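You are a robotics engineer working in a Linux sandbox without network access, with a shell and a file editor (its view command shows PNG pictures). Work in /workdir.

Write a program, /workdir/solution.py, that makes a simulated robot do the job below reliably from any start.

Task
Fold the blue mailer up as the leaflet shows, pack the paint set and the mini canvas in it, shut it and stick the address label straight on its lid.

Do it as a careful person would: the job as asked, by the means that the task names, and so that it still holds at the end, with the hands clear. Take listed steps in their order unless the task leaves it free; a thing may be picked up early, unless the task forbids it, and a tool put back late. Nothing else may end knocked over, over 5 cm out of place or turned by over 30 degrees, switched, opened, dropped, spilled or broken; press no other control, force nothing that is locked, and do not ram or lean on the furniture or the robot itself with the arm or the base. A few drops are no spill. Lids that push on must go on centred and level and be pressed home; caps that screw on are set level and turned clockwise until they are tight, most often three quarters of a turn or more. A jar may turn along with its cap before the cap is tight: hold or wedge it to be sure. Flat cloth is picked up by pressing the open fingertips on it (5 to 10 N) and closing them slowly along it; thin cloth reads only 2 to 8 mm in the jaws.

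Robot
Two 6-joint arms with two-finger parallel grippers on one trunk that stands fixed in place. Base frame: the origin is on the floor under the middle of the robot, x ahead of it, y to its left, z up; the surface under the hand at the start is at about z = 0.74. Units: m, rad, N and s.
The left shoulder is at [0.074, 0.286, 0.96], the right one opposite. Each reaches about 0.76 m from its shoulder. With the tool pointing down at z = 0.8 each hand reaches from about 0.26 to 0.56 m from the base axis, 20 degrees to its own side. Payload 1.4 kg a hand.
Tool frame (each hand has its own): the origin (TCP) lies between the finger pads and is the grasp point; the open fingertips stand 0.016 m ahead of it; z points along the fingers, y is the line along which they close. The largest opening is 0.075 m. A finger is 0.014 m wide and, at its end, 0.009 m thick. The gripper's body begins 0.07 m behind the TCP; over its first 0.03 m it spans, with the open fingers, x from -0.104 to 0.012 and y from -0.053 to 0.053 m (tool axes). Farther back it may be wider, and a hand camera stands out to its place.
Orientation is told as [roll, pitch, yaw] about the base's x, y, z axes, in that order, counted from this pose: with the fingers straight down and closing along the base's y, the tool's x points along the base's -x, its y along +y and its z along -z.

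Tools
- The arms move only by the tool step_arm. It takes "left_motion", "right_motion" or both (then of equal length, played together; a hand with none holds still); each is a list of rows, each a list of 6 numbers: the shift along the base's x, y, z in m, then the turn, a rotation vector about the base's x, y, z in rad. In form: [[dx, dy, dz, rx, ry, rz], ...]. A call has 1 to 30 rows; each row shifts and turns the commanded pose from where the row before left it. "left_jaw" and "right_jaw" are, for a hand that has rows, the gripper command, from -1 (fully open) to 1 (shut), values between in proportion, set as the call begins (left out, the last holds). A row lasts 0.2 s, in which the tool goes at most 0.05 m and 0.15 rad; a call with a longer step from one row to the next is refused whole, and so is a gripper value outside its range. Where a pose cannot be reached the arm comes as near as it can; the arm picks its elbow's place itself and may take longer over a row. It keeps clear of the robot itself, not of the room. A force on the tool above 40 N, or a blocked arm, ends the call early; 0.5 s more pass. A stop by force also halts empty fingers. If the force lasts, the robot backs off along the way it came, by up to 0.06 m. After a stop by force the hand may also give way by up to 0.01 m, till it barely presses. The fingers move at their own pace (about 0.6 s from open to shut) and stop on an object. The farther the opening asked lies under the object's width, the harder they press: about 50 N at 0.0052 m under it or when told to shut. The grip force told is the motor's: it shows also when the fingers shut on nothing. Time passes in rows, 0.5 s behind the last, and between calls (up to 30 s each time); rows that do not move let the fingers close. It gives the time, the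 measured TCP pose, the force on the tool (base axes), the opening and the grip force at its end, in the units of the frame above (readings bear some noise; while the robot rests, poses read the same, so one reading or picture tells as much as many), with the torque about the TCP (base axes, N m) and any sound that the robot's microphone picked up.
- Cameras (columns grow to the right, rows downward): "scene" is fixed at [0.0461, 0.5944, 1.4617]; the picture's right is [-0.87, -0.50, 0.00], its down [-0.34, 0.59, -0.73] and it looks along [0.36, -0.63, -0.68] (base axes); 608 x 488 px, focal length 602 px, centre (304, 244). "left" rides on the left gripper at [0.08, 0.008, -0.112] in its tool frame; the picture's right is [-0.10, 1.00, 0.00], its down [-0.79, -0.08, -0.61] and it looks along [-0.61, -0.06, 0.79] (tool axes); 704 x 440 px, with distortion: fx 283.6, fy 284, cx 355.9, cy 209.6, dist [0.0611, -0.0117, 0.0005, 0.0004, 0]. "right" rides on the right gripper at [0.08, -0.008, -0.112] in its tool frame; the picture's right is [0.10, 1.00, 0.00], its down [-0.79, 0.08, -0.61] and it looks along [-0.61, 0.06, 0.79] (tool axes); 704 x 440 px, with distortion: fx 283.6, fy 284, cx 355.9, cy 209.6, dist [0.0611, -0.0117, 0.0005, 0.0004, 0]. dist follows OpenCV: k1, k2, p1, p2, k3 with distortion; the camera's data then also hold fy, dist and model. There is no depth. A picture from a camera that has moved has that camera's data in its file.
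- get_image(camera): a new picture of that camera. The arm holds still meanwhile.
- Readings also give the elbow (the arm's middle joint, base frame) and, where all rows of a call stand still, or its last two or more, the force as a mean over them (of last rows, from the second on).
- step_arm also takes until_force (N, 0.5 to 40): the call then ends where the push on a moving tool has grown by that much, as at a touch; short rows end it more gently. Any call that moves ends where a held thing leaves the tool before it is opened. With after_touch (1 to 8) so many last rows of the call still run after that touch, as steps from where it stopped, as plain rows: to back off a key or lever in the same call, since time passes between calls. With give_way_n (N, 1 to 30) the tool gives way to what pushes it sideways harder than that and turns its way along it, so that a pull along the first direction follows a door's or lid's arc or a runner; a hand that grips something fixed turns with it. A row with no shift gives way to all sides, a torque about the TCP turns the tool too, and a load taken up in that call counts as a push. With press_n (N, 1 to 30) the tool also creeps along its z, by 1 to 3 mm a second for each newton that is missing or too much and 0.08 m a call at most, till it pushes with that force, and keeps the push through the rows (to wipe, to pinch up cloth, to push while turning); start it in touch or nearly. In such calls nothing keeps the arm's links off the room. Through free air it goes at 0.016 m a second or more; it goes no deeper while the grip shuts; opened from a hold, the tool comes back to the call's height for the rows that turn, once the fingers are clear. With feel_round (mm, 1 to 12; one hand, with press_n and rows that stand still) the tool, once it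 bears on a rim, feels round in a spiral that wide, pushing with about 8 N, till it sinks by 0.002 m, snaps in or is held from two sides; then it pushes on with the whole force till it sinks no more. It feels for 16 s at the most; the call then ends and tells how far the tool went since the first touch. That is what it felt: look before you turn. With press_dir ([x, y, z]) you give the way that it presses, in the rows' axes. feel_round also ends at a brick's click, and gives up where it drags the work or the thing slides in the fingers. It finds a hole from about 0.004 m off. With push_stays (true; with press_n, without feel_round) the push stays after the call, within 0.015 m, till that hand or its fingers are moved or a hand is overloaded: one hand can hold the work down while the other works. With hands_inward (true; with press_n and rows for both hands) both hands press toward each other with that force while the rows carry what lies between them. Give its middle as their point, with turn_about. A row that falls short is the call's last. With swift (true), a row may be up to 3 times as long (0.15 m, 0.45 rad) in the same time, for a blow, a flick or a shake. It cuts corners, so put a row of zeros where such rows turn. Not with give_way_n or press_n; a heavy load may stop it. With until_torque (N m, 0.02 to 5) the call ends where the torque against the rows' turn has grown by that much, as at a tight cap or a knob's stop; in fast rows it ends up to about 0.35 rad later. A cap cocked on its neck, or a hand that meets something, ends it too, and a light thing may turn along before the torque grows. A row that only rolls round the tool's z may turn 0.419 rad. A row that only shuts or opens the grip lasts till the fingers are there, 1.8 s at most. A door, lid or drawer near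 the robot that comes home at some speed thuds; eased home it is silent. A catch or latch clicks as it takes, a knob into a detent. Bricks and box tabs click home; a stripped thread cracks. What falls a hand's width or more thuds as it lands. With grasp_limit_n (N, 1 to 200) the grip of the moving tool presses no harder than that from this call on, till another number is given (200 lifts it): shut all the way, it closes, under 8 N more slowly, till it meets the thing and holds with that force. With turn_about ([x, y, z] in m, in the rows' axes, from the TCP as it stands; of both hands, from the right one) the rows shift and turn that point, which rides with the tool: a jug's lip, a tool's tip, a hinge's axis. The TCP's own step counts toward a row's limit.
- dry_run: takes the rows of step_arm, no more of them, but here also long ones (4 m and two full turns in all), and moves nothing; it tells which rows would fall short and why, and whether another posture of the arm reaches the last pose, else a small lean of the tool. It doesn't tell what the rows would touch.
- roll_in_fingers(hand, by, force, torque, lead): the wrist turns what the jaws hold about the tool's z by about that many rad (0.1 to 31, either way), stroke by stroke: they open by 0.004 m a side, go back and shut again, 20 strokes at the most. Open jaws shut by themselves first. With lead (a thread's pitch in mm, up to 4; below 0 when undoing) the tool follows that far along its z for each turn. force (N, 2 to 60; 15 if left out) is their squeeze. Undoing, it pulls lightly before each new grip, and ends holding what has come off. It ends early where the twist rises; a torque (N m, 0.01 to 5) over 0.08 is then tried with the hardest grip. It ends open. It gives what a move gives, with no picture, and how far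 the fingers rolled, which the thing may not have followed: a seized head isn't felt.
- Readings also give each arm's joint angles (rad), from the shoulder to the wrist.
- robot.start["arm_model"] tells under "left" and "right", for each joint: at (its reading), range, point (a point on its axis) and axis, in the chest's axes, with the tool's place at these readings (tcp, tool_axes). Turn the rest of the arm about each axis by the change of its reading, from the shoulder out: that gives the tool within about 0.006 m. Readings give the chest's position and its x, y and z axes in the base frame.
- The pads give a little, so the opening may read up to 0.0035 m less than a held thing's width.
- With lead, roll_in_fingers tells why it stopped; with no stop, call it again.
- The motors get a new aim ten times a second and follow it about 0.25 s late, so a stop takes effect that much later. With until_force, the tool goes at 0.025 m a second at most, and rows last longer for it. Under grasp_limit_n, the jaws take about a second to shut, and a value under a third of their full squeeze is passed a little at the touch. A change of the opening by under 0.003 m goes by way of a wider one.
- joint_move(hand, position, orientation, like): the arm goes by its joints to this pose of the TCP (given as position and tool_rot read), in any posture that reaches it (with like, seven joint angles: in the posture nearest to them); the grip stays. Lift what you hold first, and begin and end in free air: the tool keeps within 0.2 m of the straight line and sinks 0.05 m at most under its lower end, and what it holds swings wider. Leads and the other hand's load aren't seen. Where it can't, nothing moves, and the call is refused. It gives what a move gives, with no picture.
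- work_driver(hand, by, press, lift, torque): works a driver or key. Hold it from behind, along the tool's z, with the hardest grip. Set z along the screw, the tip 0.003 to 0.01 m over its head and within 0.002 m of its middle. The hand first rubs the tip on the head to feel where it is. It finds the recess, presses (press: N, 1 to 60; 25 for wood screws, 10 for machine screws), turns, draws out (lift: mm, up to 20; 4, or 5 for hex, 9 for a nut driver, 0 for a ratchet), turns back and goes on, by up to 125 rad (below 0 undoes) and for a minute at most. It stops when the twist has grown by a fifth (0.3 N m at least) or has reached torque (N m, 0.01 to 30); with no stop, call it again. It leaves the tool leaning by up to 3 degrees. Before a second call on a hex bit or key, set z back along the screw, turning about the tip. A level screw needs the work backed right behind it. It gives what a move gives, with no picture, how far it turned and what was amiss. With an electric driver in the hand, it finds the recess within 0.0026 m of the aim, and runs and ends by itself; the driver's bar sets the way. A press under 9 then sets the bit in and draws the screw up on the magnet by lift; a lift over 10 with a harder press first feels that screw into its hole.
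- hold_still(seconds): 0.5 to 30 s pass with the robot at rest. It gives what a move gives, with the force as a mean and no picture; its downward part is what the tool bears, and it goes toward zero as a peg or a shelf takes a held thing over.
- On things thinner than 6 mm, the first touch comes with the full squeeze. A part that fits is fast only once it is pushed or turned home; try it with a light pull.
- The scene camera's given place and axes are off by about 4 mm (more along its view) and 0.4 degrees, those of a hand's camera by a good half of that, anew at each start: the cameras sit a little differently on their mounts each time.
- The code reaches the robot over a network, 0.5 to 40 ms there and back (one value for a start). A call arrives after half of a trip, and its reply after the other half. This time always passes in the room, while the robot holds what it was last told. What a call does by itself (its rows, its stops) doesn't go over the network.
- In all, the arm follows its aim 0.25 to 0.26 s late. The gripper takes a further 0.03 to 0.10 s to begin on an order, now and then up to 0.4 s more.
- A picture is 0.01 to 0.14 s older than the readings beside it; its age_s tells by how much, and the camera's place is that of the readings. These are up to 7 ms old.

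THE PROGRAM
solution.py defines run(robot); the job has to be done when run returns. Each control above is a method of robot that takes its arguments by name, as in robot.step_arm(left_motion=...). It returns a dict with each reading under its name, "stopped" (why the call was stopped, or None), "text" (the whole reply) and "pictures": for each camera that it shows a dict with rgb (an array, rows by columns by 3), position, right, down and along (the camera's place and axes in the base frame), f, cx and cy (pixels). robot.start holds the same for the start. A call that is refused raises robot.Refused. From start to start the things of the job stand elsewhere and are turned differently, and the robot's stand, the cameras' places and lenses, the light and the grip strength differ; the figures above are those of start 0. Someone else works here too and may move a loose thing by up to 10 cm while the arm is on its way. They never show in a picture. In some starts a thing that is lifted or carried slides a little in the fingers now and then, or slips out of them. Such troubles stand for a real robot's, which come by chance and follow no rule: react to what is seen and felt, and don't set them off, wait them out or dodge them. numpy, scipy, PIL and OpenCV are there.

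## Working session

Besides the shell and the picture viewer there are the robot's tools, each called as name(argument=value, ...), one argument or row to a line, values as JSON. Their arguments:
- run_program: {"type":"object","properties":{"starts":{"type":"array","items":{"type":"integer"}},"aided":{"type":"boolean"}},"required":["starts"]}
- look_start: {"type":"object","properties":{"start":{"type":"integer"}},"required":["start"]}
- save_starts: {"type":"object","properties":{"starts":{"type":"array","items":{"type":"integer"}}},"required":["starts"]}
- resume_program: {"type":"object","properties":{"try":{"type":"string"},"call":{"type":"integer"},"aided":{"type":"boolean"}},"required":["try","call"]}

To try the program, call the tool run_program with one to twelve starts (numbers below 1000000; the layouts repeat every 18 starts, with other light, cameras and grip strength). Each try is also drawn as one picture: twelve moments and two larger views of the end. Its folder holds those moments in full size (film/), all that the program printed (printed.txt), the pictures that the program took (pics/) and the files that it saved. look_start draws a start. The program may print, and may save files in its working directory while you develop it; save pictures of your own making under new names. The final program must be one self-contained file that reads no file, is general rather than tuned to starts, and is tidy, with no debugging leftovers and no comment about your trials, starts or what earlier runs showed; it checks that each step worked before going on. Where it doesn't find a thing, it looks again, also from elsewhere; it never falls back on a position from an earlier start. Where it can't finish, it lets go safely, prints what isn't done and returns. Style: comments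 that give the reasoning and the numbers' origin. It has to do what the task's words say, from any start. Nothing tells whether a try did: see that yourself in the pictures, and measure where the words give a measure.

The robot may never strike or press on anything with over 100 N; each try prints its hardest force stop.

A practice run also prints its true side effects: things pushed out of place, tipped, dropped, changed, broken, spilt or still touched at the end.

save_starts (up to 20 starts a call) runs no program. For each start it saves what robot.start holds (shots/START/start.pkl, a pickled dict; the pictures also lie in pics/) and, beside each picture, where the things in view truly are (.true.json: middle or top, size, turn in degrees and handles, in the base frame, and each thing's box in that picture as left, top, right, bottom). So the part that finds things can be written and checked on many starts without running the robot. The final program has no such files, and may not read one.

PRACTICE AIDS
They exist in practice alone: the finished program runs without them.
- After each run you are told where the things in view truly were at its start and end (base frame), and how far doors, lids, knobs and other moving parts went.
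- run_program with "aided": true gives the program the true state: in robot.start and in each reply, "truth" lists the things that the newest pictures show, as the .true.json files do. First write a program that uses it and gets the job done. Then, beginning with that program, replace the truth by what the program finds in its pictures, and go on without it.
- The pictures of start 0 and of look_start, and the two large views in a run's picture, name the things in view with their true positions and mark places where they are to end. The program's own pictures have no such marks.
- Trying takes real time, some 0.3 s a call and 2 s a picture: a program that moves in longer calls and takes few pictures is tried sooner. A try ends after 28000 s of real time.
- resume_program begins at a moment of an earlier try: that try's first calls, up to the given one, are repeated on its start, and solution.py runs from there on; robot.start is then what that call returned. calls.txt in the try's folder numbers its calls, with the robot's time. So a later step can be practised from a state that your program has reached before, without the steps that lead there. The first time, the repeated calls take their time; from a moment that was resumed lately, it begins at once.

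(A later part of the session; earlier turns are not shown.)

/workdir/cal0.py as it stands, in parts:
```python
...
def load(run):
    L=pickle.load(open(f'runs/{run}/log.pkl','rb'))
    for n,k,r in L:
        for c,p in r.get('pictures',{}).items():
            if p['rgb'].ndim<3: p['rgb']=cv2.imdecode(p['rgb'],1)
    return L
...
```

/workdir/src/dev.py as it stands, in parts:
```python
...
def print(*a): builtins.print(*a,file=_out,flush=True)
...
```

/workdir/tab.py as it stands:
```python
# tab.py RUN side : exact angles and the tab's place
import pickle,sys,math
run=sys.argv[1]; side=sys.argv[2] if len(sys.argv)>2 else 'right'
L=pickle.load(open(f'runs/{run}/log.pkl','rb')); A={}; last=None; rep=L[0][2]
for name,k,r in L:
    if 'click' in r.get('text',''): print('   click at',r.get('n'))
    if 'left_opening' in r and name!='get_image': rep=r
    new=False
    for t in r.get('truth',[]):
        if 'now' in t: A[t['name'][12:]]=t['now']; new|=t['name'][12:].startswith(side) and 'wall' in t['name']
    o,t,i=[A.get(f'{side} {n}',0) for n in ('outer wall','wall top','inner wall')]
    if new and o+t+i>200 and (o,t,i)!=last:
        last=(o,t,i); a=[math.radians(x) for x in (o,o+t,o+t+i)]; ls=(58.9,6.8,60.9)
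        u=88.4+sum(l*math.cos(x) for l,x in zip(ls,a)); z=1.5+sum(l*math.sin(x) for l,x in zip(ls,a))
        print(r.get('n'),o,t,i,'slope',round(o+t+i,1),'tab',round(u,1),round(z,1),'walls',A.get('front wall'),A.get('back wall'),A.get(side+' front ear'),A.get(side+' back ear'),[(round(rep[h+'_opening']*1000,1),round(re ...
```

View /workdir/pics/z.png

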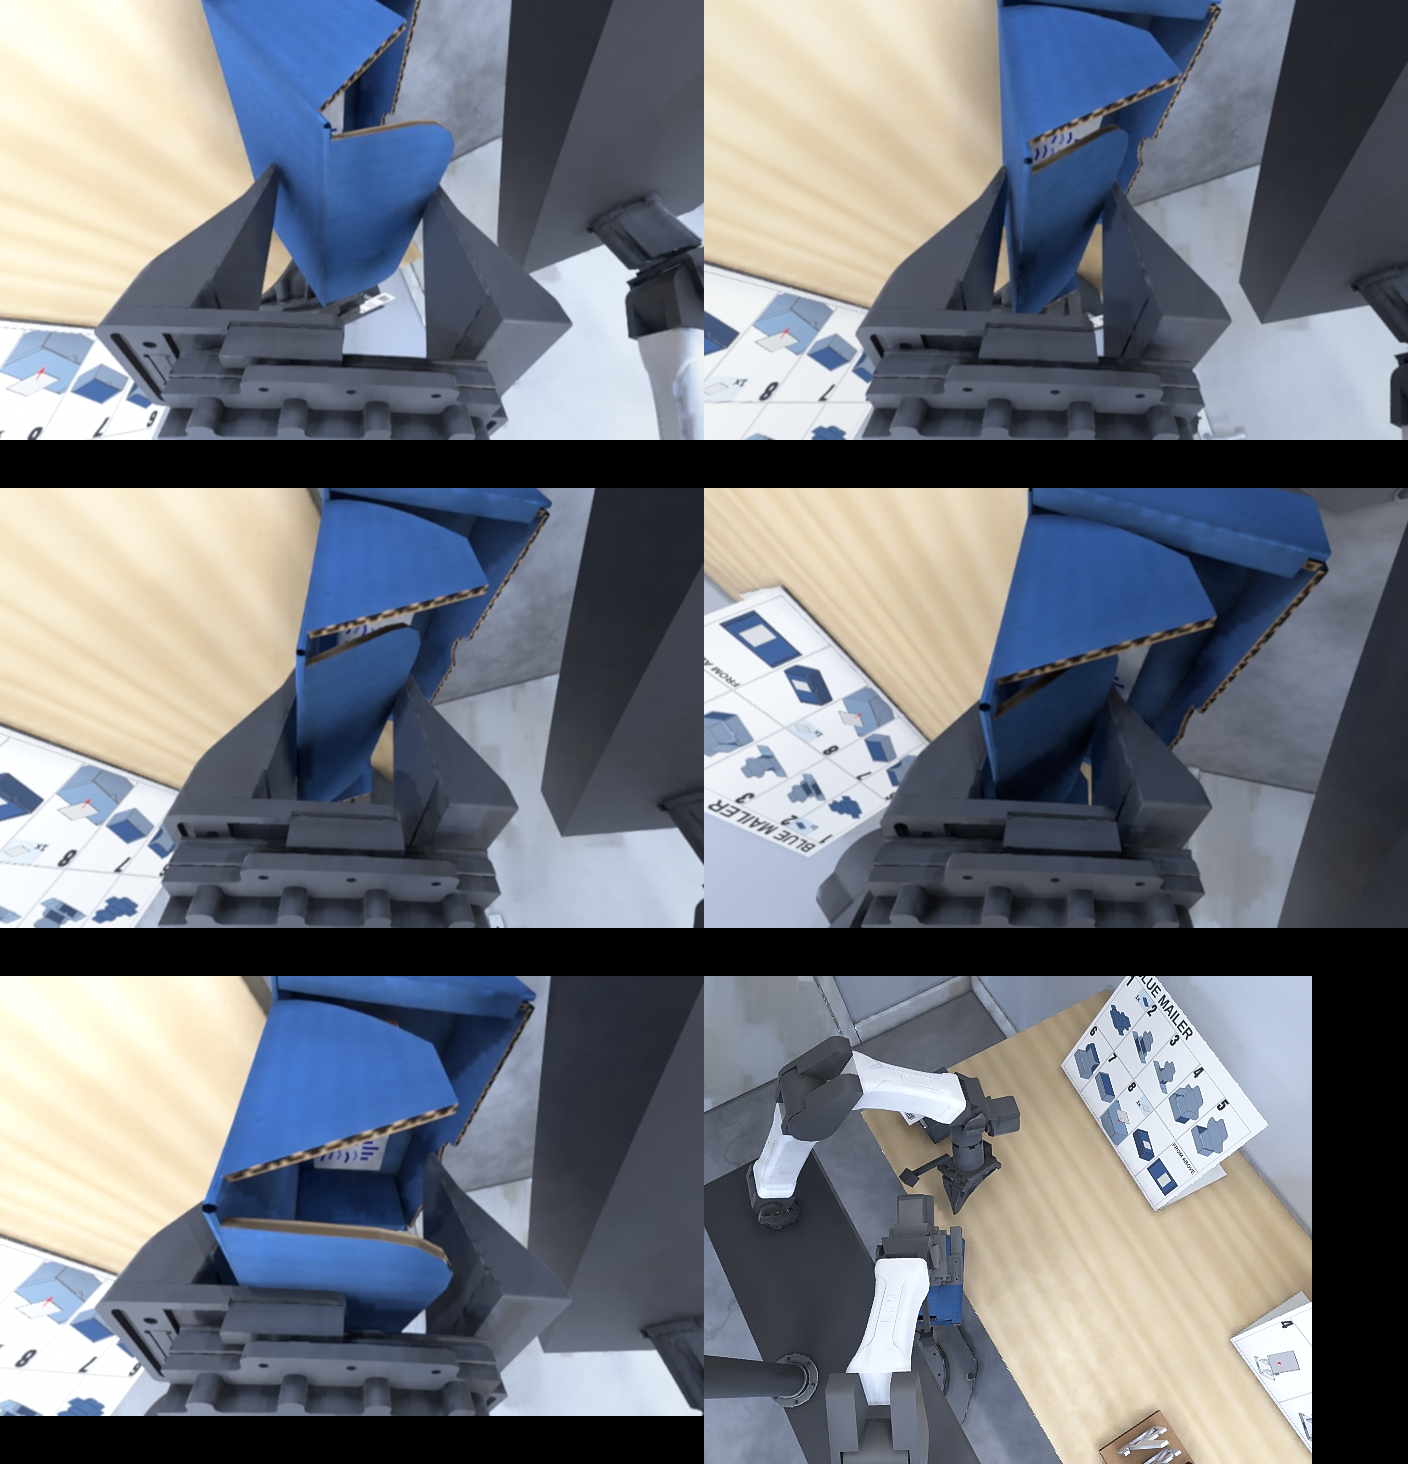

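```bash
cd /workdir && python3 - <<'E'
import pickle
for run in ('083_start41','083_start42'):
    L=pickle.load(open(f'runs/{run}/log.pkl','rb')); A={}; last={}
    for name,k,r in L:
        for t in r.get('truth',[]):
            if 'now' in t: A[t['name'][12:]]=t['now']
        if name=='get_image' and r.get('n',0)>680:
            d={''.join(w[0] for w in k.split()):v for k,v in A.items() if last.get(k)!=v}; last=dict(A)
            print(r['n'],k['camera'],d)
    print([t for t in L[-1][2].get('truth',[]) if 'wing' in t['name']][:1])
E
ls start0/pics shots/0 shots/0/pics; ls pics | head -50
```

```text
681 right {'riw': 86.7, 'rwt': 92.6, 'row': 89.5, 'rbe': 89.4, 'rfe': 89.4, 'rlw': 81.7, 'fw': 86.7, 'lfe': 89.4, 'bw': 86.5, 'l': -59.9, 'low': 89.5, 'liw': 86.1, 'lwt': 93.2, 'lbe': 89.4, 'llw': 88.1, 'tf': 77.4}
682 right {}
683 scene {}
690 right {'rlw': 78.8, 'l': -60.4, 'tf': 77.3}
691 scene {}
697 right {'rwt': 92.4, 'lfe': 90.0, 'bw': 91.3, 'l': 18.2, 'low': 90.4, 'liw': 86.2, 'lwt': 93.1, 'lbe': 90.0, 'tf': 75.6}
699 right {'riw': 86.9, 'l': 3.0, 'lwt': 93.0, 'tf': 123.8}
704 right {'l': -3.3, 'low': 89.5, 'liw': 86.3, 'lbe': 89.4, 'tf': 129.4}
709 right {'lfe': 89.4, 'l': -0.2, 'liw': 86.4, 'lwt': 92.9, 'tf': 136.7}
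714 right {'l': 2.0, 'tf': 144.2}
719 right {'l': 12.5, 'tf': 144.8}
721 right {'rlw': 80.5, 'l': 22.3, 'tf': 138.0}
723 right {'l': -1.6, 'tf': 144.1}
725 right {'l': -1.2, 'tf': 86.1}
727 right {'l': 6.1, 'tf': 90.7}
729 right {'l': 7.0, 'tf': 95.7}
731 right {'tf': 98.0}
734 right {'l': -2.4, 'tf': 86.1}
735 scene {}
[{'name': 'blue mailer left lid wing', 'centre': [0.298, 0.102, 0.853], 'handles': [[0.28, 0.113, 0.859]], 'moves': 'turns', 'axis': [-0.21, -0.01, 0.98], 'pivot': [0.316, 0.089, 0.855], 'now': 88.1, 'shut_open': [90.0, 0.0]}]
685 right {'lfe': 89.4, 'low': 89.5, 'lwt': 94.1, 'fw': 86.0, 'liw': 85.2, 'lbe': 89.4, 'bw': 84.7, 'rbe': 89.4, 'rwt': 92.2, 'row': 89.5, 'riw': 87.1, 'rlw': 87.7, 'rfe': 89.4, 'l': -58.9, 'tf': 77.4, 'llw': 87.6}
686 scene {}
692 left {'lfe': 90.0, 'low': 90.4, 'lwt': 94.0, 'liw': 85.3, 'lbe': 90.0, 'bw': 91.3, 'rwt': 91.9, 'riw': 87.4, 'l': 16.7, 'tf': 75.2}
694 left {'lwt': 93.9, 'l': 4.1, 'tf': 115.9}
699 left {'lfe': 89.4, 'low': 89.6, 'liw': 85.4, 'lbe': 89.4, 'l': -2.6, 'tf': 123.5}
701 left {'l': 1.9, 'tf': 125.7}
703 left {'l': 2.5, 'tf': 128.4}
708 left {'low': 89.5, 'l': 12.8, 'tf': 148.2, 'llw': 87.8}
710 left {'l': 23.2, 'tf': 144.8}
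712 left {'l': -2.6, 'tf': 145.0}
714 left {'l': -2.0, 'tf': 86.0}
716 left {'lwt': 93.8, 'l': 2.3, 'tf': 89.5}
718 left {'l': 2.5, 'tf': 92.1}
726 left {'l': 0.7, 'tf': 86.0}
727 scene {}
735 left {'lwt': 93.7, 'liw': 85.6}
736 scene {}
[{'name': 'blue mailer left lid wing', 'centre': [0.439, -0.115, 0.847], 'handles': [[0.457, -0.106, 0.856]], 'moves': 'turns', 'axis': [0.03, 0.02, 1.0], 'pivot': [0.419, -0.124, 0.846], 'now': 87.8, 'shut_open': [90.0, 0.0]}]
shots/0:
pics
start.pkl

shots/0/pics:
000_left.json
000_left.png
000_left.true.json
000_right.json
000_right.png
000_right.true.json
000_scene.json
000_scene.png
000_scene.true.json

start0/pics:
000_left.json
000_left.png
000_right.json
000_right.png
000_scene.json
000_scene.png
m0.png
m1.png
m_left_0.png
m_left_1.png
m_right_0.png
m_right_1.png
m_scene_0.png
m_scene_1.png
mean.png
z.png
z2.png
```

```bash
cd /workdir && W=170 TO='mark f' ./g 083 d 36 41 42 46 52 | grep -v "^station\|^ look \["
```

```text
=== 36
== mark d 605
-- roll a side wall over left (26, 1, 0) (('floor', -28, 15), (160, 27), 120)
 look riw=39 [0.324, 0.119] 91 
 clamp [83. 26.6 31.6] [-1. -2. 4.] 8.5 30 rbe=90 rfe=90 riw=112 row=90 rwt=68 [0.325, 0.115] 91 
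!! stopped in row 5 (left hand):  at 41 N 
 look riw=85 rwt=94 [0.321, 0.118] 91 click
-- roll a side wall over left (26, 1, 0) ('outer', -1), -118, 0), (0, 0), 90)
 clamp [84.4 26.5 31.5] [2. 5. 2.] 8.9 29 [0.459, -0.003] 83 
 drag [84.6 29.1 26.1] [ 1. 1. 26.] 8.9 30 [0.459, -0.003] 83 
 clamp [84.3 26.4 29.6] [ 0. 1. -0.] 8.8 32 riw=87 [0.461, -0.002] 83 
 drag [84.6 28. 24.3] [-0. -3. 23.] 8.7 31 [0.461, -0.002] 83 1 
 clamp [84.8 27.8 29.7] [-1. -5. -0.] 8.8 32 rwt=92 [0.461, -0.001] 83 
 drag [85. 28.4 24.4] [ 0. -3. 24.] 8.8 32 [0.462, -0.001] 83 
 pressed [86. 16.2 59.8] [-1. -5. 18.] 0.1 39 [0.461, -0.015] 82 
-- roll a side wall over right (26, -1, 0) (('floor', 28, -5), (-20, 27), 0)
 look low=30 [0.461, -0.015] 83 
 clamp [-80.7 26.4 33.3] [ 1. -2. 5.] 13.8 32 lbe=90 lfe=90 liw=93 low=90 lwt=76 [0.461, -0.013] 83 
 drag [-82.2 30. 25.2] [-1. -2. 26.] 9.3 22 liw=88 lwt=92 [0.461, -0.01] 83 1 click
 look liw=86 lwt=94 [0.462, -0.011] 83 
 pressed [-86.3 16.2 60.3] [ 2. -3. 20.] 0.0 38 [0.462, -0.011] 83 1 
 look l=-55 [0.461, -0.044] 75 
-- roll a side wall over left (26, 1, 0) (-15, (0, 0), 45)
 clamp [83.3 25.7 31.3] [1. 3. 0.] 8.9 30 [0.463, -0.046] 75 
 drag [83.6 27.2 25. ] [-1. -5. 22.] 8.9 30 [0.463, -0.045] 76 1 
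 clamp [84.5 27.7 29.1] [-1. -3. -0.] 8.4 33 riw=89 [0.463, -0.043] 75 
 drag [84.2 28.4 23.8] [-1. -5. 21.] 8.4 33 [0.463, -0.043] 75 
 clamp [84.6 25.7 28.2] [-0. -1. -1.] 9.0 32 rwt=90 [0.463, -0.043] 75 
 drag [84.4 26.8 23.1] [ 0. 0. 19.] 9.0 33 [0.463, -0.043] 75 
!! the left hand can't reach [0.46 0.03 0.84]
-- roll a side wall over left (26, 1, 0) (-15, (0, 0), 45)
 clamp [85.3 25.8 31.8] [3. 7. 1.] 9.4 9 riw=91 [0.43, -0.072] 75 
 drag [84.2 27. 24.7] [-0. -3. 21.] 8.9 27 [0.43, -0.073] 75 
 clamp [84.5 25.4 29.3] [-1. -5. -0.] 9.0 16 [0.43, -0.072] 75 
 drag [84.6 26.7 22.7] [ 2. 2. 19.] 9.1 17 riw=87 rwt=94 [0.43, -0.072] 75 
 clamp [85.2 26.2 29. ] [ 0. 1. -0.] 8.9 32 [0.431, -0.072] 75 1 
 drag [84.7 27.6 23.7] [-1. -5. 22.] 8.9 32 [0.431, -0.072] 75 
 look rwt=92 [0.43, -0.076] 75 
 pressed [86.8 15.8 60. ] [-1. -4. 19.] 0.0 38 [0.43, -0.076] 75 1 
-- roll a side wall over left (26, 1, 0) (-15, (0, 0), 45)
 clamp [84.4 26.8 31.9] [-2. -4. 2.] 9.0 31 [0.399, -0.105] 75 
 drag [84.9 29.9 25.9] [ 1. -2. 26.] 9.0 31 [0.4, -0.105] 75 1 
 clamp [85.7 26.2 29.2] [ 0. 1. -0.] 9.0 35 riw=90 [0.401, -0.103] 75 1 
 drag [85.7 27.2 23.3] [-0. -5. 21.] 9.0 35 [0.402, -0.103] 75 
 clamp [86.2 27.2 28.3] [-3. -6. -1.] 8.8 32 [0.402, -0.103] 75 
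 drag [86.2 28.4 23.4] [ 2. 3. 21.] 8.8 32 [0.402, -0.103] 75 
 look rwt=89 [0.401, -0.119] 75 
 pressed [88. 17.1 59.9] [-1. -2. 21.] 0.0 27 rwt=91 [0.401, -0.119] 75 
!! the left hand can't reach [ 0.4 -0.03 0.86]
<run_path>.Trouble: it didn't work to roll a side wall over

=== 41
== mark d 524
 look fw=87 rwt=36 [0.396, 0.035] -87 
-- roll a side wall over right (-26, -1, 16) (('floor', -43, -20), (180, 27), 200)
 look row=27 rwt=38 [0.397, 0.035] -87 
 clamp [ 82.4 -23.8 32.8] [ 1. -2. 5.] 9.1 9 rbe=90 rfe=90 riw=110 row=90 rwt=70 [0.397, 0.039] -86 
 drag [ 82. -23. 17.] [-0. -1. 16.] 9.1 10 riw=97 rwt=84 [0.398, 0.04] -86 click
 pressed [ 85. -12.1 62.1] [ 1. -0. 23.] 0.1 40 riw=86 rwt=93 [0.4, 0.037] -88 
-- roll a side wall over left (-26, 1, -16) (('floor', 28, -20), (0, 27), 0)
 look low=29 lwt=38 [0.4, 0.038] -88 
 clamp [-81.4 -23.5 32.3] [-0. -1. 5.] 9.2 9 lbe=90 lfe=90 liw=109 low=90 lwt=71 l=-54 [0.401, 0.034] -88 1 
 drag [-82. -22.1 16.1] [-1. -1. 18.] 9.0 13 liw=96 lwt=85 [0.402, 0.034] -88 1 click
 pressed [-85.3 -12.1 61.9] [-1. 0. 23.] 0.0 41 liw=86 lwt=93 [0.401, 0.035] -88 
== mark f 632
=== 42
== mark d 484
-- roll a side wall over right (-8, -1, 25) (('floor', -43, -20), (180, 27), 180)
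 look row=28 [0.348, -0.046] -53 
 clamp [83. -5.5 32.5] [-0. 3. 4.] 8.1 33 rbe=90 rfe=90 riw=110 row=90 rwt=70 [0.342, -0.044] -53 
!! stopped in row 5 (right hand):  at 45 N 
 look riw=100 rwt=79 [0.343, -0.044] -53 
-- roll a side wall over left (26, 1, 0) ('outer', -1), -118, 0), (0, 0), 90)
 clamp [84.9 25.8 32. ] [ 0. -0. 3.] 8.7 33 [0.397, -0.064] 104 
 drag [87.7 29.3 25. ] [ 2. -1. 28.] 8.7 33 [0.397, -0.064] 104 
 clamp [85.1 26.1 28.9] [-2. -2. -1.] 8.8 34 riw=103 [0.397, -0.064] 104 
 drag [85.7 27.3 24. ] [ 2. -0. 26.] 8.8 34 [0.398, -0.064] 104 
 clamp [85.3 26.3 29.3] [-1. -0. -0.] 8.8 37 rwt=77 [0.398, -0.064] 104 
 drag [87. 28.2 23.5] [ 2. -0. 26.] 8.8 38 [0.398, -0.064] 104 
 pressed [87.2 14.6 59.8] [-2. -1. 20.] 0.2 42 riw=87 rwt=92 [0.398, -0.063] 104 1 click
-- roll a side wall over right (26, -1, 0) (('floor', 28, -20), (0, 27), 0)
 clamp [-83. 26.5 31.8] [0. 0. 4.] 8.9 14 lbe=90 lfe=90 liw=111 low=90 lwt=70 [0.397, -0.058] 104 
 drag [-83.3 30.2 23.1] [ 1. -1. 27.] 9.2 19 liw=86 lwt=95 [0.397, -0.058] 104 click
 pressed [-84.7 14.4 60.7] [ 1. -5. 20.] 0.0 38 [0.397, -0.059] 104 
== mark f 624
=== 46
== mark d 490
-- roll a side wall over right (26, -1, 0) (('floor', 28, 15), (20, 27), 60)
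!! stopped in row 1 (left hand):  at 40 N 
-- roll a side wall over left (26, 1, 0) (('floor', -28, 15), (160, 27), 120)
!! the left hand can't reach [ 0.33 -0.01 0.86]
 look riw=35 row=28 [0.368, -0.12] 97 
-- roll a side wall over left (26, 1, 0) ('outer', -1), -118, 0), (0, 0), 90)
 clamp [81.7 26.1 34.6] [-3. -3. 5.] 8.5 21 rbe=90 rfe=90 riw=110 row=90 rwt=70 [0.352, -0.152] 83 1 
 drag [82.1 29.7 28.3] [ 2. 1. 26.] 9.0 23 riw=100 rwt=81 [0.352, -0.152] 83 1 click
 look l=-54 [0.352, -0.152] 83 
 pressed [87.3 14.4 59.6] [ 2. 1. 18.] 0.0 44 riw=87 rwt=92 [0.352, -0.152] 83 2 
-- roll a side wall over right (26, -1, 0) (('floor', 28, -5), (-20, 27), -20)
 look liw=38 low=30 [0.352, -0.152] 83 
 clamp [-83.7 26.3 31.6] [ 1. -0. 3.] 8.8 30 lbe=90 lfe=90 liw=110 low=90 lwt=71 [0.353, -0.149] 83 1 
!! stopped in row 5 (right hand):  at 42 N 
 look liw=86 lwt=93 [0.353, -0.149] 83 click
-- roll a side wall over right (26, -1, 0) (15, (0, 0), 135)
 clamp [-85.1 26.4 31.3] [0. 0. 2.] 8.5 36 [0.369, -0.121] 68 
!! stopped in row 5 (right hand):  at 50 N 
-- roll a side wall over right (26, -1, 0) (15, (0, 0), 135)
 clamp [-84.5 25.9 31.2] [ 1. -1. 1.] 9.0 33 [0.399, -0.093] 68 
 drag [-87.6 31. 24.1] [-2. -4. 37.] 9.1 32 [0.399, -0.093] 68 
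 clamp [-85.1 26. 29.3] [ 1. -1. -0.] 8.9 38 liw=88 [0.399, -0.095] 68 
 drag [-88.4 30.5 22. ] [-2. -0. 33.] 8.9 38 [0.399, -0.094] 68 
 clamp [-84.5 25.7 29.7] [ 1. -1. -0.] 8.6 39 [0.401, -0.094] 69 
 drag [-87.7 30.1 22.8] [-2. 0. 32.] 8.6 38 [0.401, -0.094] 68 1 
 look lwt=91 [0.402, -0.095] 69 
 pressed [-86.9 13.2 62.1] [-0. -0. 19.] 0.0 44 liw=86 lwt=94 [0.402, -0.095] 69 
-- roll a side wall over right (26, -1, 0) (-15, (0, 0), 90)
 clamp [-85.5 24.9 32.7] [-0. 0. 2.] 8.9 33 [0.374, -0.072] 84 
 drag [-87.7 29.9 25.8] [-1. -3. 36.] 9.0 33 [0.374, -0.072] 84 
 clamp [-85.2 24.4 30.8] [-0. -0. -0.] 8.8 36 [0.376, -0.072] 84 
 drag [-87.7 29.2 23.6] [-0. -5. 32.] 8.8 36 [0.376, -0.072] 84 
 clamp [-84.9 24.9 30.4] [-0. -0. -0.] 8.7 34 liw=87 [0.376, -0.072] 84 
 drag [-87.7 29.3 23.3] [-1. -2. 31.] 8.7 34 [0.376, -0.072] 84 1 
 look l=-56 [0.377, -0.059] 86 
 pressed [-87.7 11.7 62.3] [ 1. -1. 18.] 0.0 44 [0.377, -0.059] 86 
<run_path>.Trouble: it didn't work to roll a side wall over

=== 52
== mark d 513
-- roll a side wall over right (26, -1, 0) (('floor', 43, 15), (20, 18), 60)
 look liw=37 [0.434, -0.055] 98 
 clamp [-81.6 26.8 31.4] [-1. 1. 4.] 12 32 lbe=90 lfe=90 liw=101 low=90 lwt=72 [0.434, -0.054] 98 
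 drag [-83.9 29.4 23.3] [-1. -1. 26.] 9.5 17 liw=86 lwt=95 [0.434, -0.053] 98 1 click
 pressed [-85.3 15.8 59.7] [ 1. -5. 17.] 0.2 41 [0.434, -0.053] 98 1 
-- roll a side wall over left (26, 1, 0) (('floor', -28, -20), (180, 27), 180)
 look row=27 [0.434, -0.053] 99 
 clamp [79.6 25.9 35.1] [1. 0. 6.] 14.7 45 rbe=90 rfe=90 riw=85 row=90 rwt=81 [0.435, -0.056] 99 
 drag [81.9 28.9 27.6] [ 3. -1. 29.] 13.5 40 riw=90 rwt=78 [0.435, -0.056] 99 
 clamp [84.4 25.9 29.5] [-2. -2. 0.] 8.4 35 riw=110 rwt=70 [0.435, -0.053] 99 
 drag [85.3 26.7 24.7] [ 1. -4. 25.] 8.4 35 [0.435, -0.053] 99 
 clamp [86. 27.9 28.7] [-3. -3. -0.] 8.8 22 [0.433, -0.051] 99 1 
 drag [85.4 27.4 20.4] [ 2. -2. 17.] 8.8 23 [0.435, -0.052] 99 
 look rbe=87 rfe=87 riw=70 row=70 rwt=48 [0.432, -0.04] 99 11 
 look l=-54 [0.433, -0.011] 107 
-- roll a side wall over left (26, 1, 0) (-15, (0, 0), 0)
 clamp [87.4 27.9 32.6] [2. 1. 6.] 6.8 0 rbe=80 rfe=82 riw=57 row=28 rwt=69 [0.439, -0.062] 105 27 
 drag [91.8 29. 22. ] [ 5. -3. 22.] 6.3 0 riw=114 row=34 [0.437, -0.056] 105 34 
 clamp [87.8 26.9 29.7] [-3. -3. -1.] 8.6 0 riw=76 row=8 rwt=38 [0.439, -0.084] 102 
 drag [86.8 25.5 10.5] [3. 2. 2.] 8.6 0 riw=66 row=15 [0.441, -0.094] 102 
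 clamp [85.7 25.5 28.7] [-3. -3. -2.] 7.0 0 row=17 rwt=36 [0.442, -0.097] 102 
 drag [85.8 25.1 9.4] [1. 1. 3.] 7.0 0 [0.442, -0.097] 102 
aside paint set [ 0.45 -0.31] right (1, 12) [ 0.56 -0.48]
 find paint set [0.457, -0.311, 0.749] 2.0 0 True [-196.65 26. 0. ]
 find paint set [0.565, -0.477, 0.749] 90 0 True [-380.21 -48.34 0. ]
<run_path>.Trouble: there is no room to roll a side wall over
```

```bash
cd /workdir && W=170 TO='mark f' ./g 083 d 38 43 44 47 | grep -v "^station\|^ look \[" | awk '/^===/{n=0} {if(n++<22)print}'
```

```text
=== 38
== mark d 473
-- roll a side wall over left (26, 1, 0) (('floor', -43, -20), (180, 27), 180)
 look fw=85 lwt=38 riw=38 [0.349, -0.086] 95 
 clamp [81.7 26.6 32.3] [2. 2. 3.] 8.5 31 rbe=90 rfe=90 riw=110 row=90 rwt=70 [0.348, -0.091] 95 1 
 drag [84. 31. 25.3] [-1. -2. 29.] 8.6 31 [0.348, -0.091] 95 1 
 clamp [86.3 26.5 28.6] [-3. -3. 0.] 8.4 37 riw=112 rwt=68 [0.348, -0.084] 95 
 drag [85.8 27.7 20.1] [ 2. -2. 20.] 8.4 37 [0.349, -0.085] 95 
 clamp [85.5 26.5 29.4] [-2. -2. -1.] 8.2 38 riw=115 rwt=65 [0.349, -0.084] 95 1 
 drag [86.3 27.1 18.4] [ 2. 0. 17.] 8.2 38 [0.349, -0.084] 95 
 look rbe=87 rfe=85 riw=68 row=52 rwt=39 [0.347, -0.088] 96 
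 look lwt=42 [0.333, -0.045] 96 
-- roll a side wall over left (26, 1, 0) ('outer', -1), -118, 0), (0, 0), 90)
 clamp [82.9 26.9 32.4] [3. 2. 2.] 8.0 36 bw=88 rbe=90 rfe=90 riw=116 row=90 rwt=63 [0.333, -0.047] 96 
 drag [86.6 30.9 24.9] [ 2. -0. 32.] 8.0 36 [0.333, -0.047] 96 1 
 clamp [85.4 26.9 29.2] [-1. -1. -2.] 8.4 34 [0.333, -0.043] 96 
 drag [85.8 27.5 20.6] [ 2. -1. 25.] 8.4 34 [0.333, -0.044] 96 
 clamp [85.6 26.1 30. ] [-0. -1. 0.] 8.3 39 [0.334, -0.044] 96 
 drag [86.1 27.1 18.4] [ 0. -3. 21.] 8.3 39 [0.334, -0.044] 96 
 look l=-54 rbe=87 rfe=85 riw=70 row=52 rwt=40 [0.332, -0.046] 97 
-- roll a side wall over left (26, 1, 0) ('outer', -1), -118, 0), (0, 0), 90)
 clamp [83.9 25.9 31.4] [3. 4. 1.] 7.8 50 rbe=90 rfe=90 riw=118 row=90 rwt=61 [0.375, -0.048] 97 
=== 43
== mark d 555
-- roll a side wall over right (26, -1, 0) (('floor', 28, 15), (20, 27), 60)
 look liw=37 low=30 lwt=39 [0.406, -0.012] 75 
 clamp [-80. 26.9 33.1] [-1. 0. 5.] 14.1 42 lbe=90 lfe=90 liw=90 low=90 lwt=78 [0.406, -0.01] 74 
 drag [-83.6 30.6 25.4] [-3. -1. 32.] 13 36 liw=96 lwt=74 [0.406, -0.01] 74 
 clamp [-85.1 26.1 29.1] [ 1. -1. -3.] 9.0 12 liw=110 lwt=70 [0.407, -0.013] 75 1 
 drag [-85.2 26.3 15.2] [ 0. -3. 12.] 9.1 12 [0.408, -0.013] 75 1 
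 clamp [-85.6 25.3 29.2] [ 0. -1. -2.] 8.6 37 [0.408, -0.014] 75 1 
 drag [-84.3 25.2 12.3] [-3. 1. 7.] 8.6 37 [0.409, -0.013] 75 
 look liw=80 low=83 lwt=52 [0.402, -0.033] 74 7 
aside canvas [ 0.41 -0.43] right (-1, -24) [ 0.44 -0.4 ]
 find canvas [0.409, -0.436, 0.748] 106 0 True [ -71.75 -129.27 0. ]
 find canvas [0.413, -0.367, 0.748] 105 0 True [ -2.7 -132.07 0. ]
!! the canvas isn't in the hand
aside canvas [ 0.41 -0.36] right (1, 0) [ 0.44 -0.4 ]
 find canvas [0.413, -0.367, 0.748] 105 0 True [ -2.7 -132.07 0. ]
 find canvas [0.441, -0.404, 0.748] -150 0 True [ -39.2 -160.71 0. ]
<run_path>.Trouble: there is no room to roll a side wall over

=== 44
== mark d 505
-- roll a side wall over right (26, -1, 0) (('floor', 43, -20), (0, 27), -20)
 look liw=38 low=29 [0.329, 0.141] 92 
 clamp [-80. 26.4 34.4] [-4. 3. 3.] 8.3 38 lbe=90 lfe=90 liw=111 low=90 lwt=70 [0.331, 0.147] 92 1 
 drag [-82.6 28.9 28.3] [-0. -2. 29.] 8.3 39 [0.331, 0.147] 92 1 
 clamp [-85.8 27.1 30.7] [-1. 0. -1.] 8.7 24 [0.332, 0.14] 92 1 
 drag [-85.3 26. 12.9] [-0. 0. 4.] 8.7 24 [0.333, 0.141] 92 1 
 clamp [-86.8 26.5 28.5] [ 4. -3. -0.] 8.6 30 [0.331, 0.139] 92 1 
 drag [-85.6 26.5 13.5] [-3. 2. 6.] 8.6 30 [0.332, 0.14] 92 
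 look liw=79 low=84 lwt=54 [0.333, 0.117] 91 8 
 look liw=108 llw=93 low=90 lwt=71 l=-45 [0.261, 0.17] 91 3 
aside paint set [ 0.41 -0.21] right (-1, -24) [ 0.56 -0.44]
 find paint set [0.423, -0.217, 0.749] -72 0 True [-389.77 -155.22 0. ]
 find paint set [0.568, -0.446, 0.749] -60 0 True [-621.26 -296.2 0. ]
<run_path>.Trouble: there is no room to roll a side wall over

=== 47
== mark d 545
-- roll a side wall over right (26, -1, 0) (('floor', 43, -20), (0, 27), -20)
 look liw=36 low=30 [0.347, -0.059] 96 
 clamp [-83.4 26.6 30.6] [ 1. -0. 2.] 8.4 33 lbe=90 lfe=90 liw=111 low=90 lwt=69 [0.349, -0.056] 96 
 drag [-85.1 31.9 23.7] [-1. -3. 36.] 8.4 34 liw=109 lwt=71 [0.349, -0.056] 96 
 clamp [-83.9 27.7 28.1] [-0. -1. -0.] 8.2 41 liw=111 lwt=69 [0.349, -0.058] 96 
 drag [-85.9 32.3 21.2] [ 0. 1. 31.] 8.2 41 [0.349, -0.058] 96 
 clamp [-84.7 25.3 29.2] [-0. 1. 0.] 8.3 37 [0.351, -0.058] 96 1 
 drag [-85.5 28.2 18.5] [-0. -2. 27.] 8.3 37 [0.351, -0.058] 96 
 look lbe=87 lfe=86 liw=66 low=52 lwt=42 [0.349, -0.055] 95 
-- roll a side wall over right (26, -1, 0) ('outer', 1), 118, 0), (0, 0), 90)
 clamp [-83.6 26.4 31.4] [ 2. -2. 4.] 8.2 35 lbe=90 lfe=90 liw=111 low=90 lwt=69 [0.352, -0.023] 82 
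 drag [-86.1 32.1 24.2] [-4. -1. 37.] 8.3 35 [0.352, -0.023] 81 1 
 clamp [-84.9 25.6 29.2] [ 0. -1. -0.] 8.4 38 l=-55 [0.354, -0.027] 81 1 
 drag [-86.9 28.3 18.2] [-2. -3. 26.] 8.4 38 [0.354, -0.027] 81 
 clamp [-84.9 26. 29.1] [-0. -0. -0.] 8.6 37 [0.354, -0.026] 81 
 drag [-85.9 27.2 18.4] [-1. 0. 27.] 8.6 37 [0.353, -0.026] 81 
 look liw=83 low=83 lwt=48 [0.349, -0.048] 81 8 
 look lbe=87 l=-57 rbe=83 riw=38 rlw=95 [0.327, -0.236] 91 
 look riw=40 [0.342, -0.164] 105 
-- roll a side wall over right (26, -1, 0) ('outer', 1), 118, 0), (0, 0), 90)
```

```bash
cd /workdir && for a in "41 right" "41 left" "42 right" "42 left" "43 left" "44 left" "47 left" "38 right" "46 right" "52 right"; do set -- $a; echo "== $a"; python3 tab.py 083_start$1 $2 | head -9 | cut -c1-130; done
```

```text
== 41 right
555 89.1 59.9 56.8 slope 205.8 tab 28.7 37.4 walls 86.6 88.0 89.3 89.3 [(0.1, 41), (31.6, 1)]
556 88.9 60.1 56.8 slope 205.8 tab 28.9 37.4 walls 86.6 88.0 89.3 89.3 [(0.1, 41), (31.6, 1)]
557 88.2 60.4 56.8 slope 205.4 tab 29.4 37.8 walls 86.6 88.0 89.2 89.2 [(0.1, 39), (31.6, 0)]
558 84.1 58.7 73.6 slope 216.4 tab 40.0 28.1 walls 86.7 87.7 88.6 88.7 [(0.1, 40), (23.9, 5)]
559 84.8 58.1 78.4 slope 221.3 tab 42.6 24.1 walls 86.7 87.7 88.7 88.8 [(0.1, 40), (21.4, 3)]
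561 84.8 58.2 78.3 slope 221.3 tab 42.6 24.1 walls 86.7 87.7 88.7 88.8 [(0.1, 40), (21.3, 3)]
562 85.8 63.6 76.7 slope 226.1 tab 44.6 19.8 walls 86.7 87.7 88.8 88.9 [(0.1, 40), (20.4, 1)]
563 86.6 63.3 82.4 slope 232.3 tab 48.8 15.5 walls 86.7 87.7 89.0 89.0 [(0.1, 40), (17.6, 4)]
565 86.9 65.2 82.2 slope 234.3 tab 50.0 14.0 walls 86.7 87.7 89.0 89.1 [(0.1, 40), (17.6, 2)]
== 41 left
   click at 573
606 89.3 64.1 57.7 slope 211.1 tab 30.9 32.0 walls 86.7 87.6 89.3 89.3 [(31.2, 0), (0.1, 40)]
607 88.0 63.7 56.4 slope 208.1 tab 30.7 34.9 walls 86.7 87.6 89.2 89.2 [(31.8, 1), (0.1, 40)]
608 87.2 63.9 56.4 slope 207.5 tab 31.3 35.5 walls 86.7 87.6 89.0 89.1 [(31.8, 1), (0.1, 40)]
609 84.4 61.8 71.9 slope 218.1 tab 40.6 26.3 walls 86.7 87.6 88.6 88.7 [(23.9, 3), (0.1, 40)]
610 84.0 60.6 71.8 slope 216.4 tab 40.0 27.9 walls 86.7 87.6 88.6 88.7 [(23.8, 1), (0.1, 40)]
611 85.2 59.2 78.7 slope 223.1 tab 43.3 22.5 walls 86.7 87.6 88.8 88.8 [(20.8, 4), (0.1, 40)]
612 84.7 59.8 75.9 slope 220.4 tab 41.9 24.6 walls 86.7 87.6 88.7 88.8 [(21.1, 3), (0.1, 41)]
613 85.7 64.7 74.6 slope 225.0 tab 43.8 20.5 walls 86.7 87.6 88.8 88.9 [(20.2, 2), (0.1, 40)]
== 42 right
516 89.6 63.9 60.3 slope 213.8 tab 32.1 29.6 walls 87.9 86.2 89.4 89.4 [(0.0, 42), (31.5, 1)]
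517 88.8 64.4 59.9 slope 213.1 tab 32.5 30.2 walls 87.9 86.2 89.3 89.3 [(0.0, 42), (31.5, 1)]
518 87.6 65.0 59.5 slope 212.1 tab 33.2 31.1 walls 87.9 86.2 89.1 89.1 [(0.0, 42), (31.5, 0)]
519 85.9 63.5 77.3 slope 226.7 tab 45.0 19.4 walls 87.9 86.0 88.9 88.8 [(0.0, 42), (23.1, 5)]
520 87.2 64.0 86.2 slope 237.4 tab 52.5 12.3 walls 87.9 86.0 89.1 89.0 [(0.0, 42), (18.8, 4)]
521 85.5 63.1 75.2 slope 223.8 tab 43.3 21.6 walls 88.0 86.0 88.9 88.7 [(0.0, 42), (23.7, 0)]
522 86.0 61.7 80.1 slope 227.8 tab 45.9 18.8 walls 88.0 86.0 89.0 88.8 [(0.0, 42), (21.1, 3)]
523 87.2 68.1 81.5 slope 236.8 tab 51.8 12.2 walls 88.0 85.9 89.1 89.0 [(0.0, 42), (18.1, 3)]
524 88.2 68.0 91.5 slope 247.7 tab 60.9 6.8 walls 88.0 86.0 89.2 89.2 [(0.0, 42), (14.7, 3)]
== 42 left
   click at 575
601 87.7 59.9 62.6 slope 210.2 tab 32.4 33.4 walls 87.4 85.9 89.1 89.1 [(0.2, 43), (31.7, 1)]
602 85.3 60.6 62.4 slope 208.3 tab 34.0 35.1 walls 87.4 85.9 88.8 88.7 [(0.2, 42), (31.7, 1)]
603 82.0 61.8 62.4 slope 206.2 tab 36.5 37.0 walls 87.4 85.9 88.4 88.2 [(0.2, 42), (31.7, 1)]
604 86.6 56.0 89.9 slope 232.5 tab 49.4 16.1 walls 87.4 85.9 89.0 88.9 [(0.2, 42), (19.1, 4)]
605 86.9 59.0 88.9 slope 234.8 tab 50.8 14.4 walls 87.4 85.9 89.0 88.9 [(0.2, 43), (18.7, 6)]
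606 87.2 60.2 89.9 slope 237.3 tab 52.6 12.7 walls 87.4 85.9 89.1 89.0 [(0.2, 43), (18.0, 3)]
607 86.9 61.1 86.5 slope 234.5 tab 50.5 14.3 walls 87.4 85.9 89.0 89.0 [(0.2, 42), (18.1, 1)]
608 87.2 64.4 85.4 slope 237.0 tab 52.1 12.5 walls 87.4 85.9 89.1 89.0 [(0.2, 42), (17.1, 1)]
== 43 left
580 82.1 56.5 71.3 slope 209.9 tab 38.6 34.0 walls 88.2 86.8 88.5 88.3 [(0.0, 46), (19.7, 4)]
581 80.6 57.9 66.3 slope 204.8 tab 37.6 38.6 walls 88.2 86.8 88.4 88.1 [(0.0, 46), (21.1, 5)]
583 80.6 57.9 66.4 slope 204.9 tab 37.7 38.5 walls 88.2 86.8 88.4 88.1 [(0.0, 46), (21.1, 5)]
584 82.7 55.4 74.2 slope 212.3 tab 39.3 31.9 walls 88.2 86.8 88.6 88.4 [(0.0, 46), (20.5, 2)]
585 84.4 55.7 79.6 slope 219.7 tab 42.1 25.6 walls 88.2 86.8 88.8 88.7 [(0.0, 46), (17.8, 4)]
586 84.4 55.8 79.4 slope 219.6 tab 42.0 25.7 walls 88.2 86.8 88.8 88.7 [(0.0, 46), (17.8, 4)]
587 84.5 56.1 79.3 slope 219.9 tab 42.1 25.4 walls 88.2 86.8 88.8 88.7 [(0.0, 46), (17.8, 4)]
588 88.2 78.5 78.5 slope 245.2 tab 58.1 6.7 walls 88.3 86.8 89.2 89.2 [(0.0, 46), (17.8, 3)]
591 88.5 81.2 79.1 slope 248.8 tab 61.2 4.8 walls 88.3 86.8 89.3 89.2 [(0.0, 45), (17.3, 1)]
== 44 left
536 88.2 56.9 57.4 slope 202.5 tab 28.4 41.0 walls 88.7 88.4 89.2 89.2 [(0.0, 44), (32.0, 1)]
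537 88.1 57.1 57.0 slope 202.2 tab 28.4 41.2 walls 88.7 88.4 89.2 89.2 [(0.0, 44), (32.0, 1)]
538 87.6 57.2 56.9 slope 201.7 tab 28.7 41.8 walls 88.7 88.4 89.2 89.2 [(0.0, 44), (32.0, 0)]
539 82.4 58.3 69.8 slope 210.5 tab 38.5 33.3 walls 88.7 88.4 88.6 88.6 [(0.0, 44), (21.2, 2)]
540 83.3 60.6 69.5 slope 213.4 tab 38.9 30.5 walls 88.7 88.4 88.7 88.7 [(0.0, 43), (20.3, 2)]
541 84.7 61.3 73.9 slope 219.9 tab 41.5 24.9 walls 88.7 88.4 88.9 88.8 [(0.0, 44), (17.8, 3)]
542 84.6 61.4 73.3 slope 219.3 tab 41.2 25.4 walls 88.7 88.4 88.9 88.8 [(0.0, 44), (17.8, 4)]
543 85.3 64.0 73.3 slope 222.6 tab 42.6 22.5 walls 88.7 88.4 88.9 88.9 [(0.0, 43), (17.4, 2)]
544 88.5 82.5 77.6 slope 248.6 tab 61.0 4.7 walls 88.7 88.3 89.3 89.3 [(0.0, 44), (17.5, 1)]
== 47 left
568 88.8 65.0 59.0 slope 212.8 tab 32.3 30.4 walls 86.1 88.1 89.3 89.3 [(0.0, 45), (32.2, 1)]
569 88.0 65.5 58.9 slope 212.4 tab 33.0 30.8 walls 86.1 88.1 89.1 89.2 [(0.0, 44), (32.2, 1)]
570 86.8 65.8 58.9 slope 211.5 tab 33.7 31.6 walls 86.1 88.1 89.0 89.1 [(0.0, 44), (32.2, 1)]
571 86.4 62.1 82.1 slope 230.6 tab 47.6 16.8 walls 86.1 88.0 88.9 89.0 [(0.0, 45), (20.1, 4)]
572 86.5 65.7 78.5 slope 230.7 tab 47.4 16.3 walls 86.1 88.0 88.9 89.0 [(0.0, 45), (20.9, 2)]
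573 87.8 63.5 91.2 slope 242.5 tab 56.6 9.6 walls 86.2 87.9 89.1 89.2 [(0.0, 44), (16.3, 4)]
574 88.0 65.3 91.4 slope 244.7 tab 58.4 8.4 walls 86.2 87.9 89.1 89.2 [(0.0, 45), (15.6, 3)]
575 86.2 61.4 81.5 slope 229.1 tab 46.7 17.9 walls 86.2 87.9 88.9 89.0 [(0.0, 44), (20.7, 2)]
576 88.7 75.3 90.2 slope 254.2 tab 66.6 3.7 walls 86.2 87.9 89.2 89.3 [(0.0, 45), (16.1, 2)]
== 38 right
495 89.5 51.7 63.3 slope 204.5 tab 28.2 39.4 walls 84.7 88.9 89.4 89.4 [(30.0, 1), (0.0, 44)]
496 87.0 51.8 62.8 slope 201.6 tab 29.7 42.4 walls 84.7 88.8 88.9 89.1 [(31.7, 0), (0.0, 44)]
497 87.2 51.8 62.4 slope 201.4 tab 29.4 42.6 walls 84.7 88.8 88.9 89.1 [(31.7, 0), (0.0, 44)]
498 81.8 52.8 71.5 slope 206.1 tab 37.3 37.8 walls 84.8 88.5 88.0 88.5 [(24.2, 0), (0.0, 44)]
499 85.1 50.1 88.0 slope 223.2 tab 44.2 23.3 walls 84.9 88.5 88.6 88.9 [(17.8, 3), (0.0, 44)]
500 88.2 68.4 90.3 slope 246.9 tab 60.1 7.1 walls 84.9 88.5 89.1 89.2 [(17.5, 2), (0.0, 44)]
501 88.2 68.4 90.2 slope 246.8 tab 60.0 7.1 walls 84.9 88.5 89.1 89.2 [(17.5, 2), (0.0, 44)]
503 88.3 68.4 91.9 slope 248.6 tab 61.7 6.4 walls 84.9 88.5 89.2 89.3 [(17.3, 1), (0.0, 44)]
504 88.7 69.1 95.8 slope 253.6 tab 66.2 4.5 walls 84.9 88.5 89.2 89.3 [(17.3, 1), (0.0, 44)]
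== 46 right
557 83.4 41.3 91.1 slope 215.8 tab 41.9 30.0 walls 86.9 86.1 88.5 88.4 [(22.6, 7), (0.0, 44)]
558 84.2 31.5 102.6 slope 218.3 tab 43.6 28.5 walls 86.9 86.2 88.6 88.6 [(19.8, 8), (0.0, 44)]
559 84.3 34.8 100.0 slope 219.1 tab 43.7 27.6 walls 86.9 86.3 88.7 88.6 [(19.4, 7), (0.0, 45)]
560 80.1 49.1 76.0 slope 205.2 tab 39.1 38.9 walls 86.9 86.3 88.1 88.0 [(23.6, 2), (0.0, 45)]
561 82.5 47.3 82.8 slope 212.6 tab 40.4 32.3 walls 87.0 86.4 88.4 88.3 [(20.3, 3), (0.0, 44)]
562 82.1 44.9 84.4 slope 211.4 tab 40.4 33.5 walls 87.0 86.4 88.4 88.3 [(20.8, 2), (0.0, 45)]
563 81.0 47.5 79.2 slope 207.7 tab 39.5 36.7 walls 87.0 86.4 88.2 88.1 [(20.7, 3), (0.0, 45)]
564 85.0 33.7 103.2 slope 221.9 tab 44.9 25.5 walls 87.1 86.5 88.8 88.7 [(16.1, 7), (0.0, 44)]
565 88.8 73.6 92.4 slope 254.8 tab 67.2 3.7 walls 87.1 86.6 89.3 89.3 [(14.7, 1), (0.0, 44)]
== 52 right
   click at 570
603 88.7 56.9 59.3 slope 204.9 tab 28.9 38.6 walls 88.9 87.4 89.3 89.3 [(31.3, 1), (0.2, 41)]
604 88.8 56.9 59.2 slope 204.9 tab 28.8 38.6 walls 88.9 87.4 89.3 89.3 [(31.3, 1), (0.2, 41)]
605 88.6 57.0 59.0 slope 204.6 tab 28.9 38.9 walls 88.9 87.4 89.3 89.3 [(31.3, 1), (0.2, 41)]
606 85.6 66.5 71.9 slope 224.0 tab 43.1 21.1 walls 88.9 87.4 89.0 88.9 [(20.3, 3), (0.2, 41)]
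607 86.5 68.8 73.2 slope 228.5 tab 45.5 17.5 walls 88.9 87.4 89.1 89.0 [(17.4, 2), (0.2, 42)]
608 86.5 68.8 73.1 slope 228.4 tab 45.4 17.6 walls 88.9 87.4 89.1 89.0 [(17.4, 3), (0.2, 41)]
609 86.5 68.8 73.0 slope 228.3 tab 45.3 17.7 walls 88.9 87.4 89.1 89.0 [(17.4, 2), (0.2, 41)]
610 86.3 68.9 72.9 slope 228.1 tab 45.4 17.8 walls 88.9 87.4 89.1 89.0 [(17.4, 2), (0.2, 41)]
```

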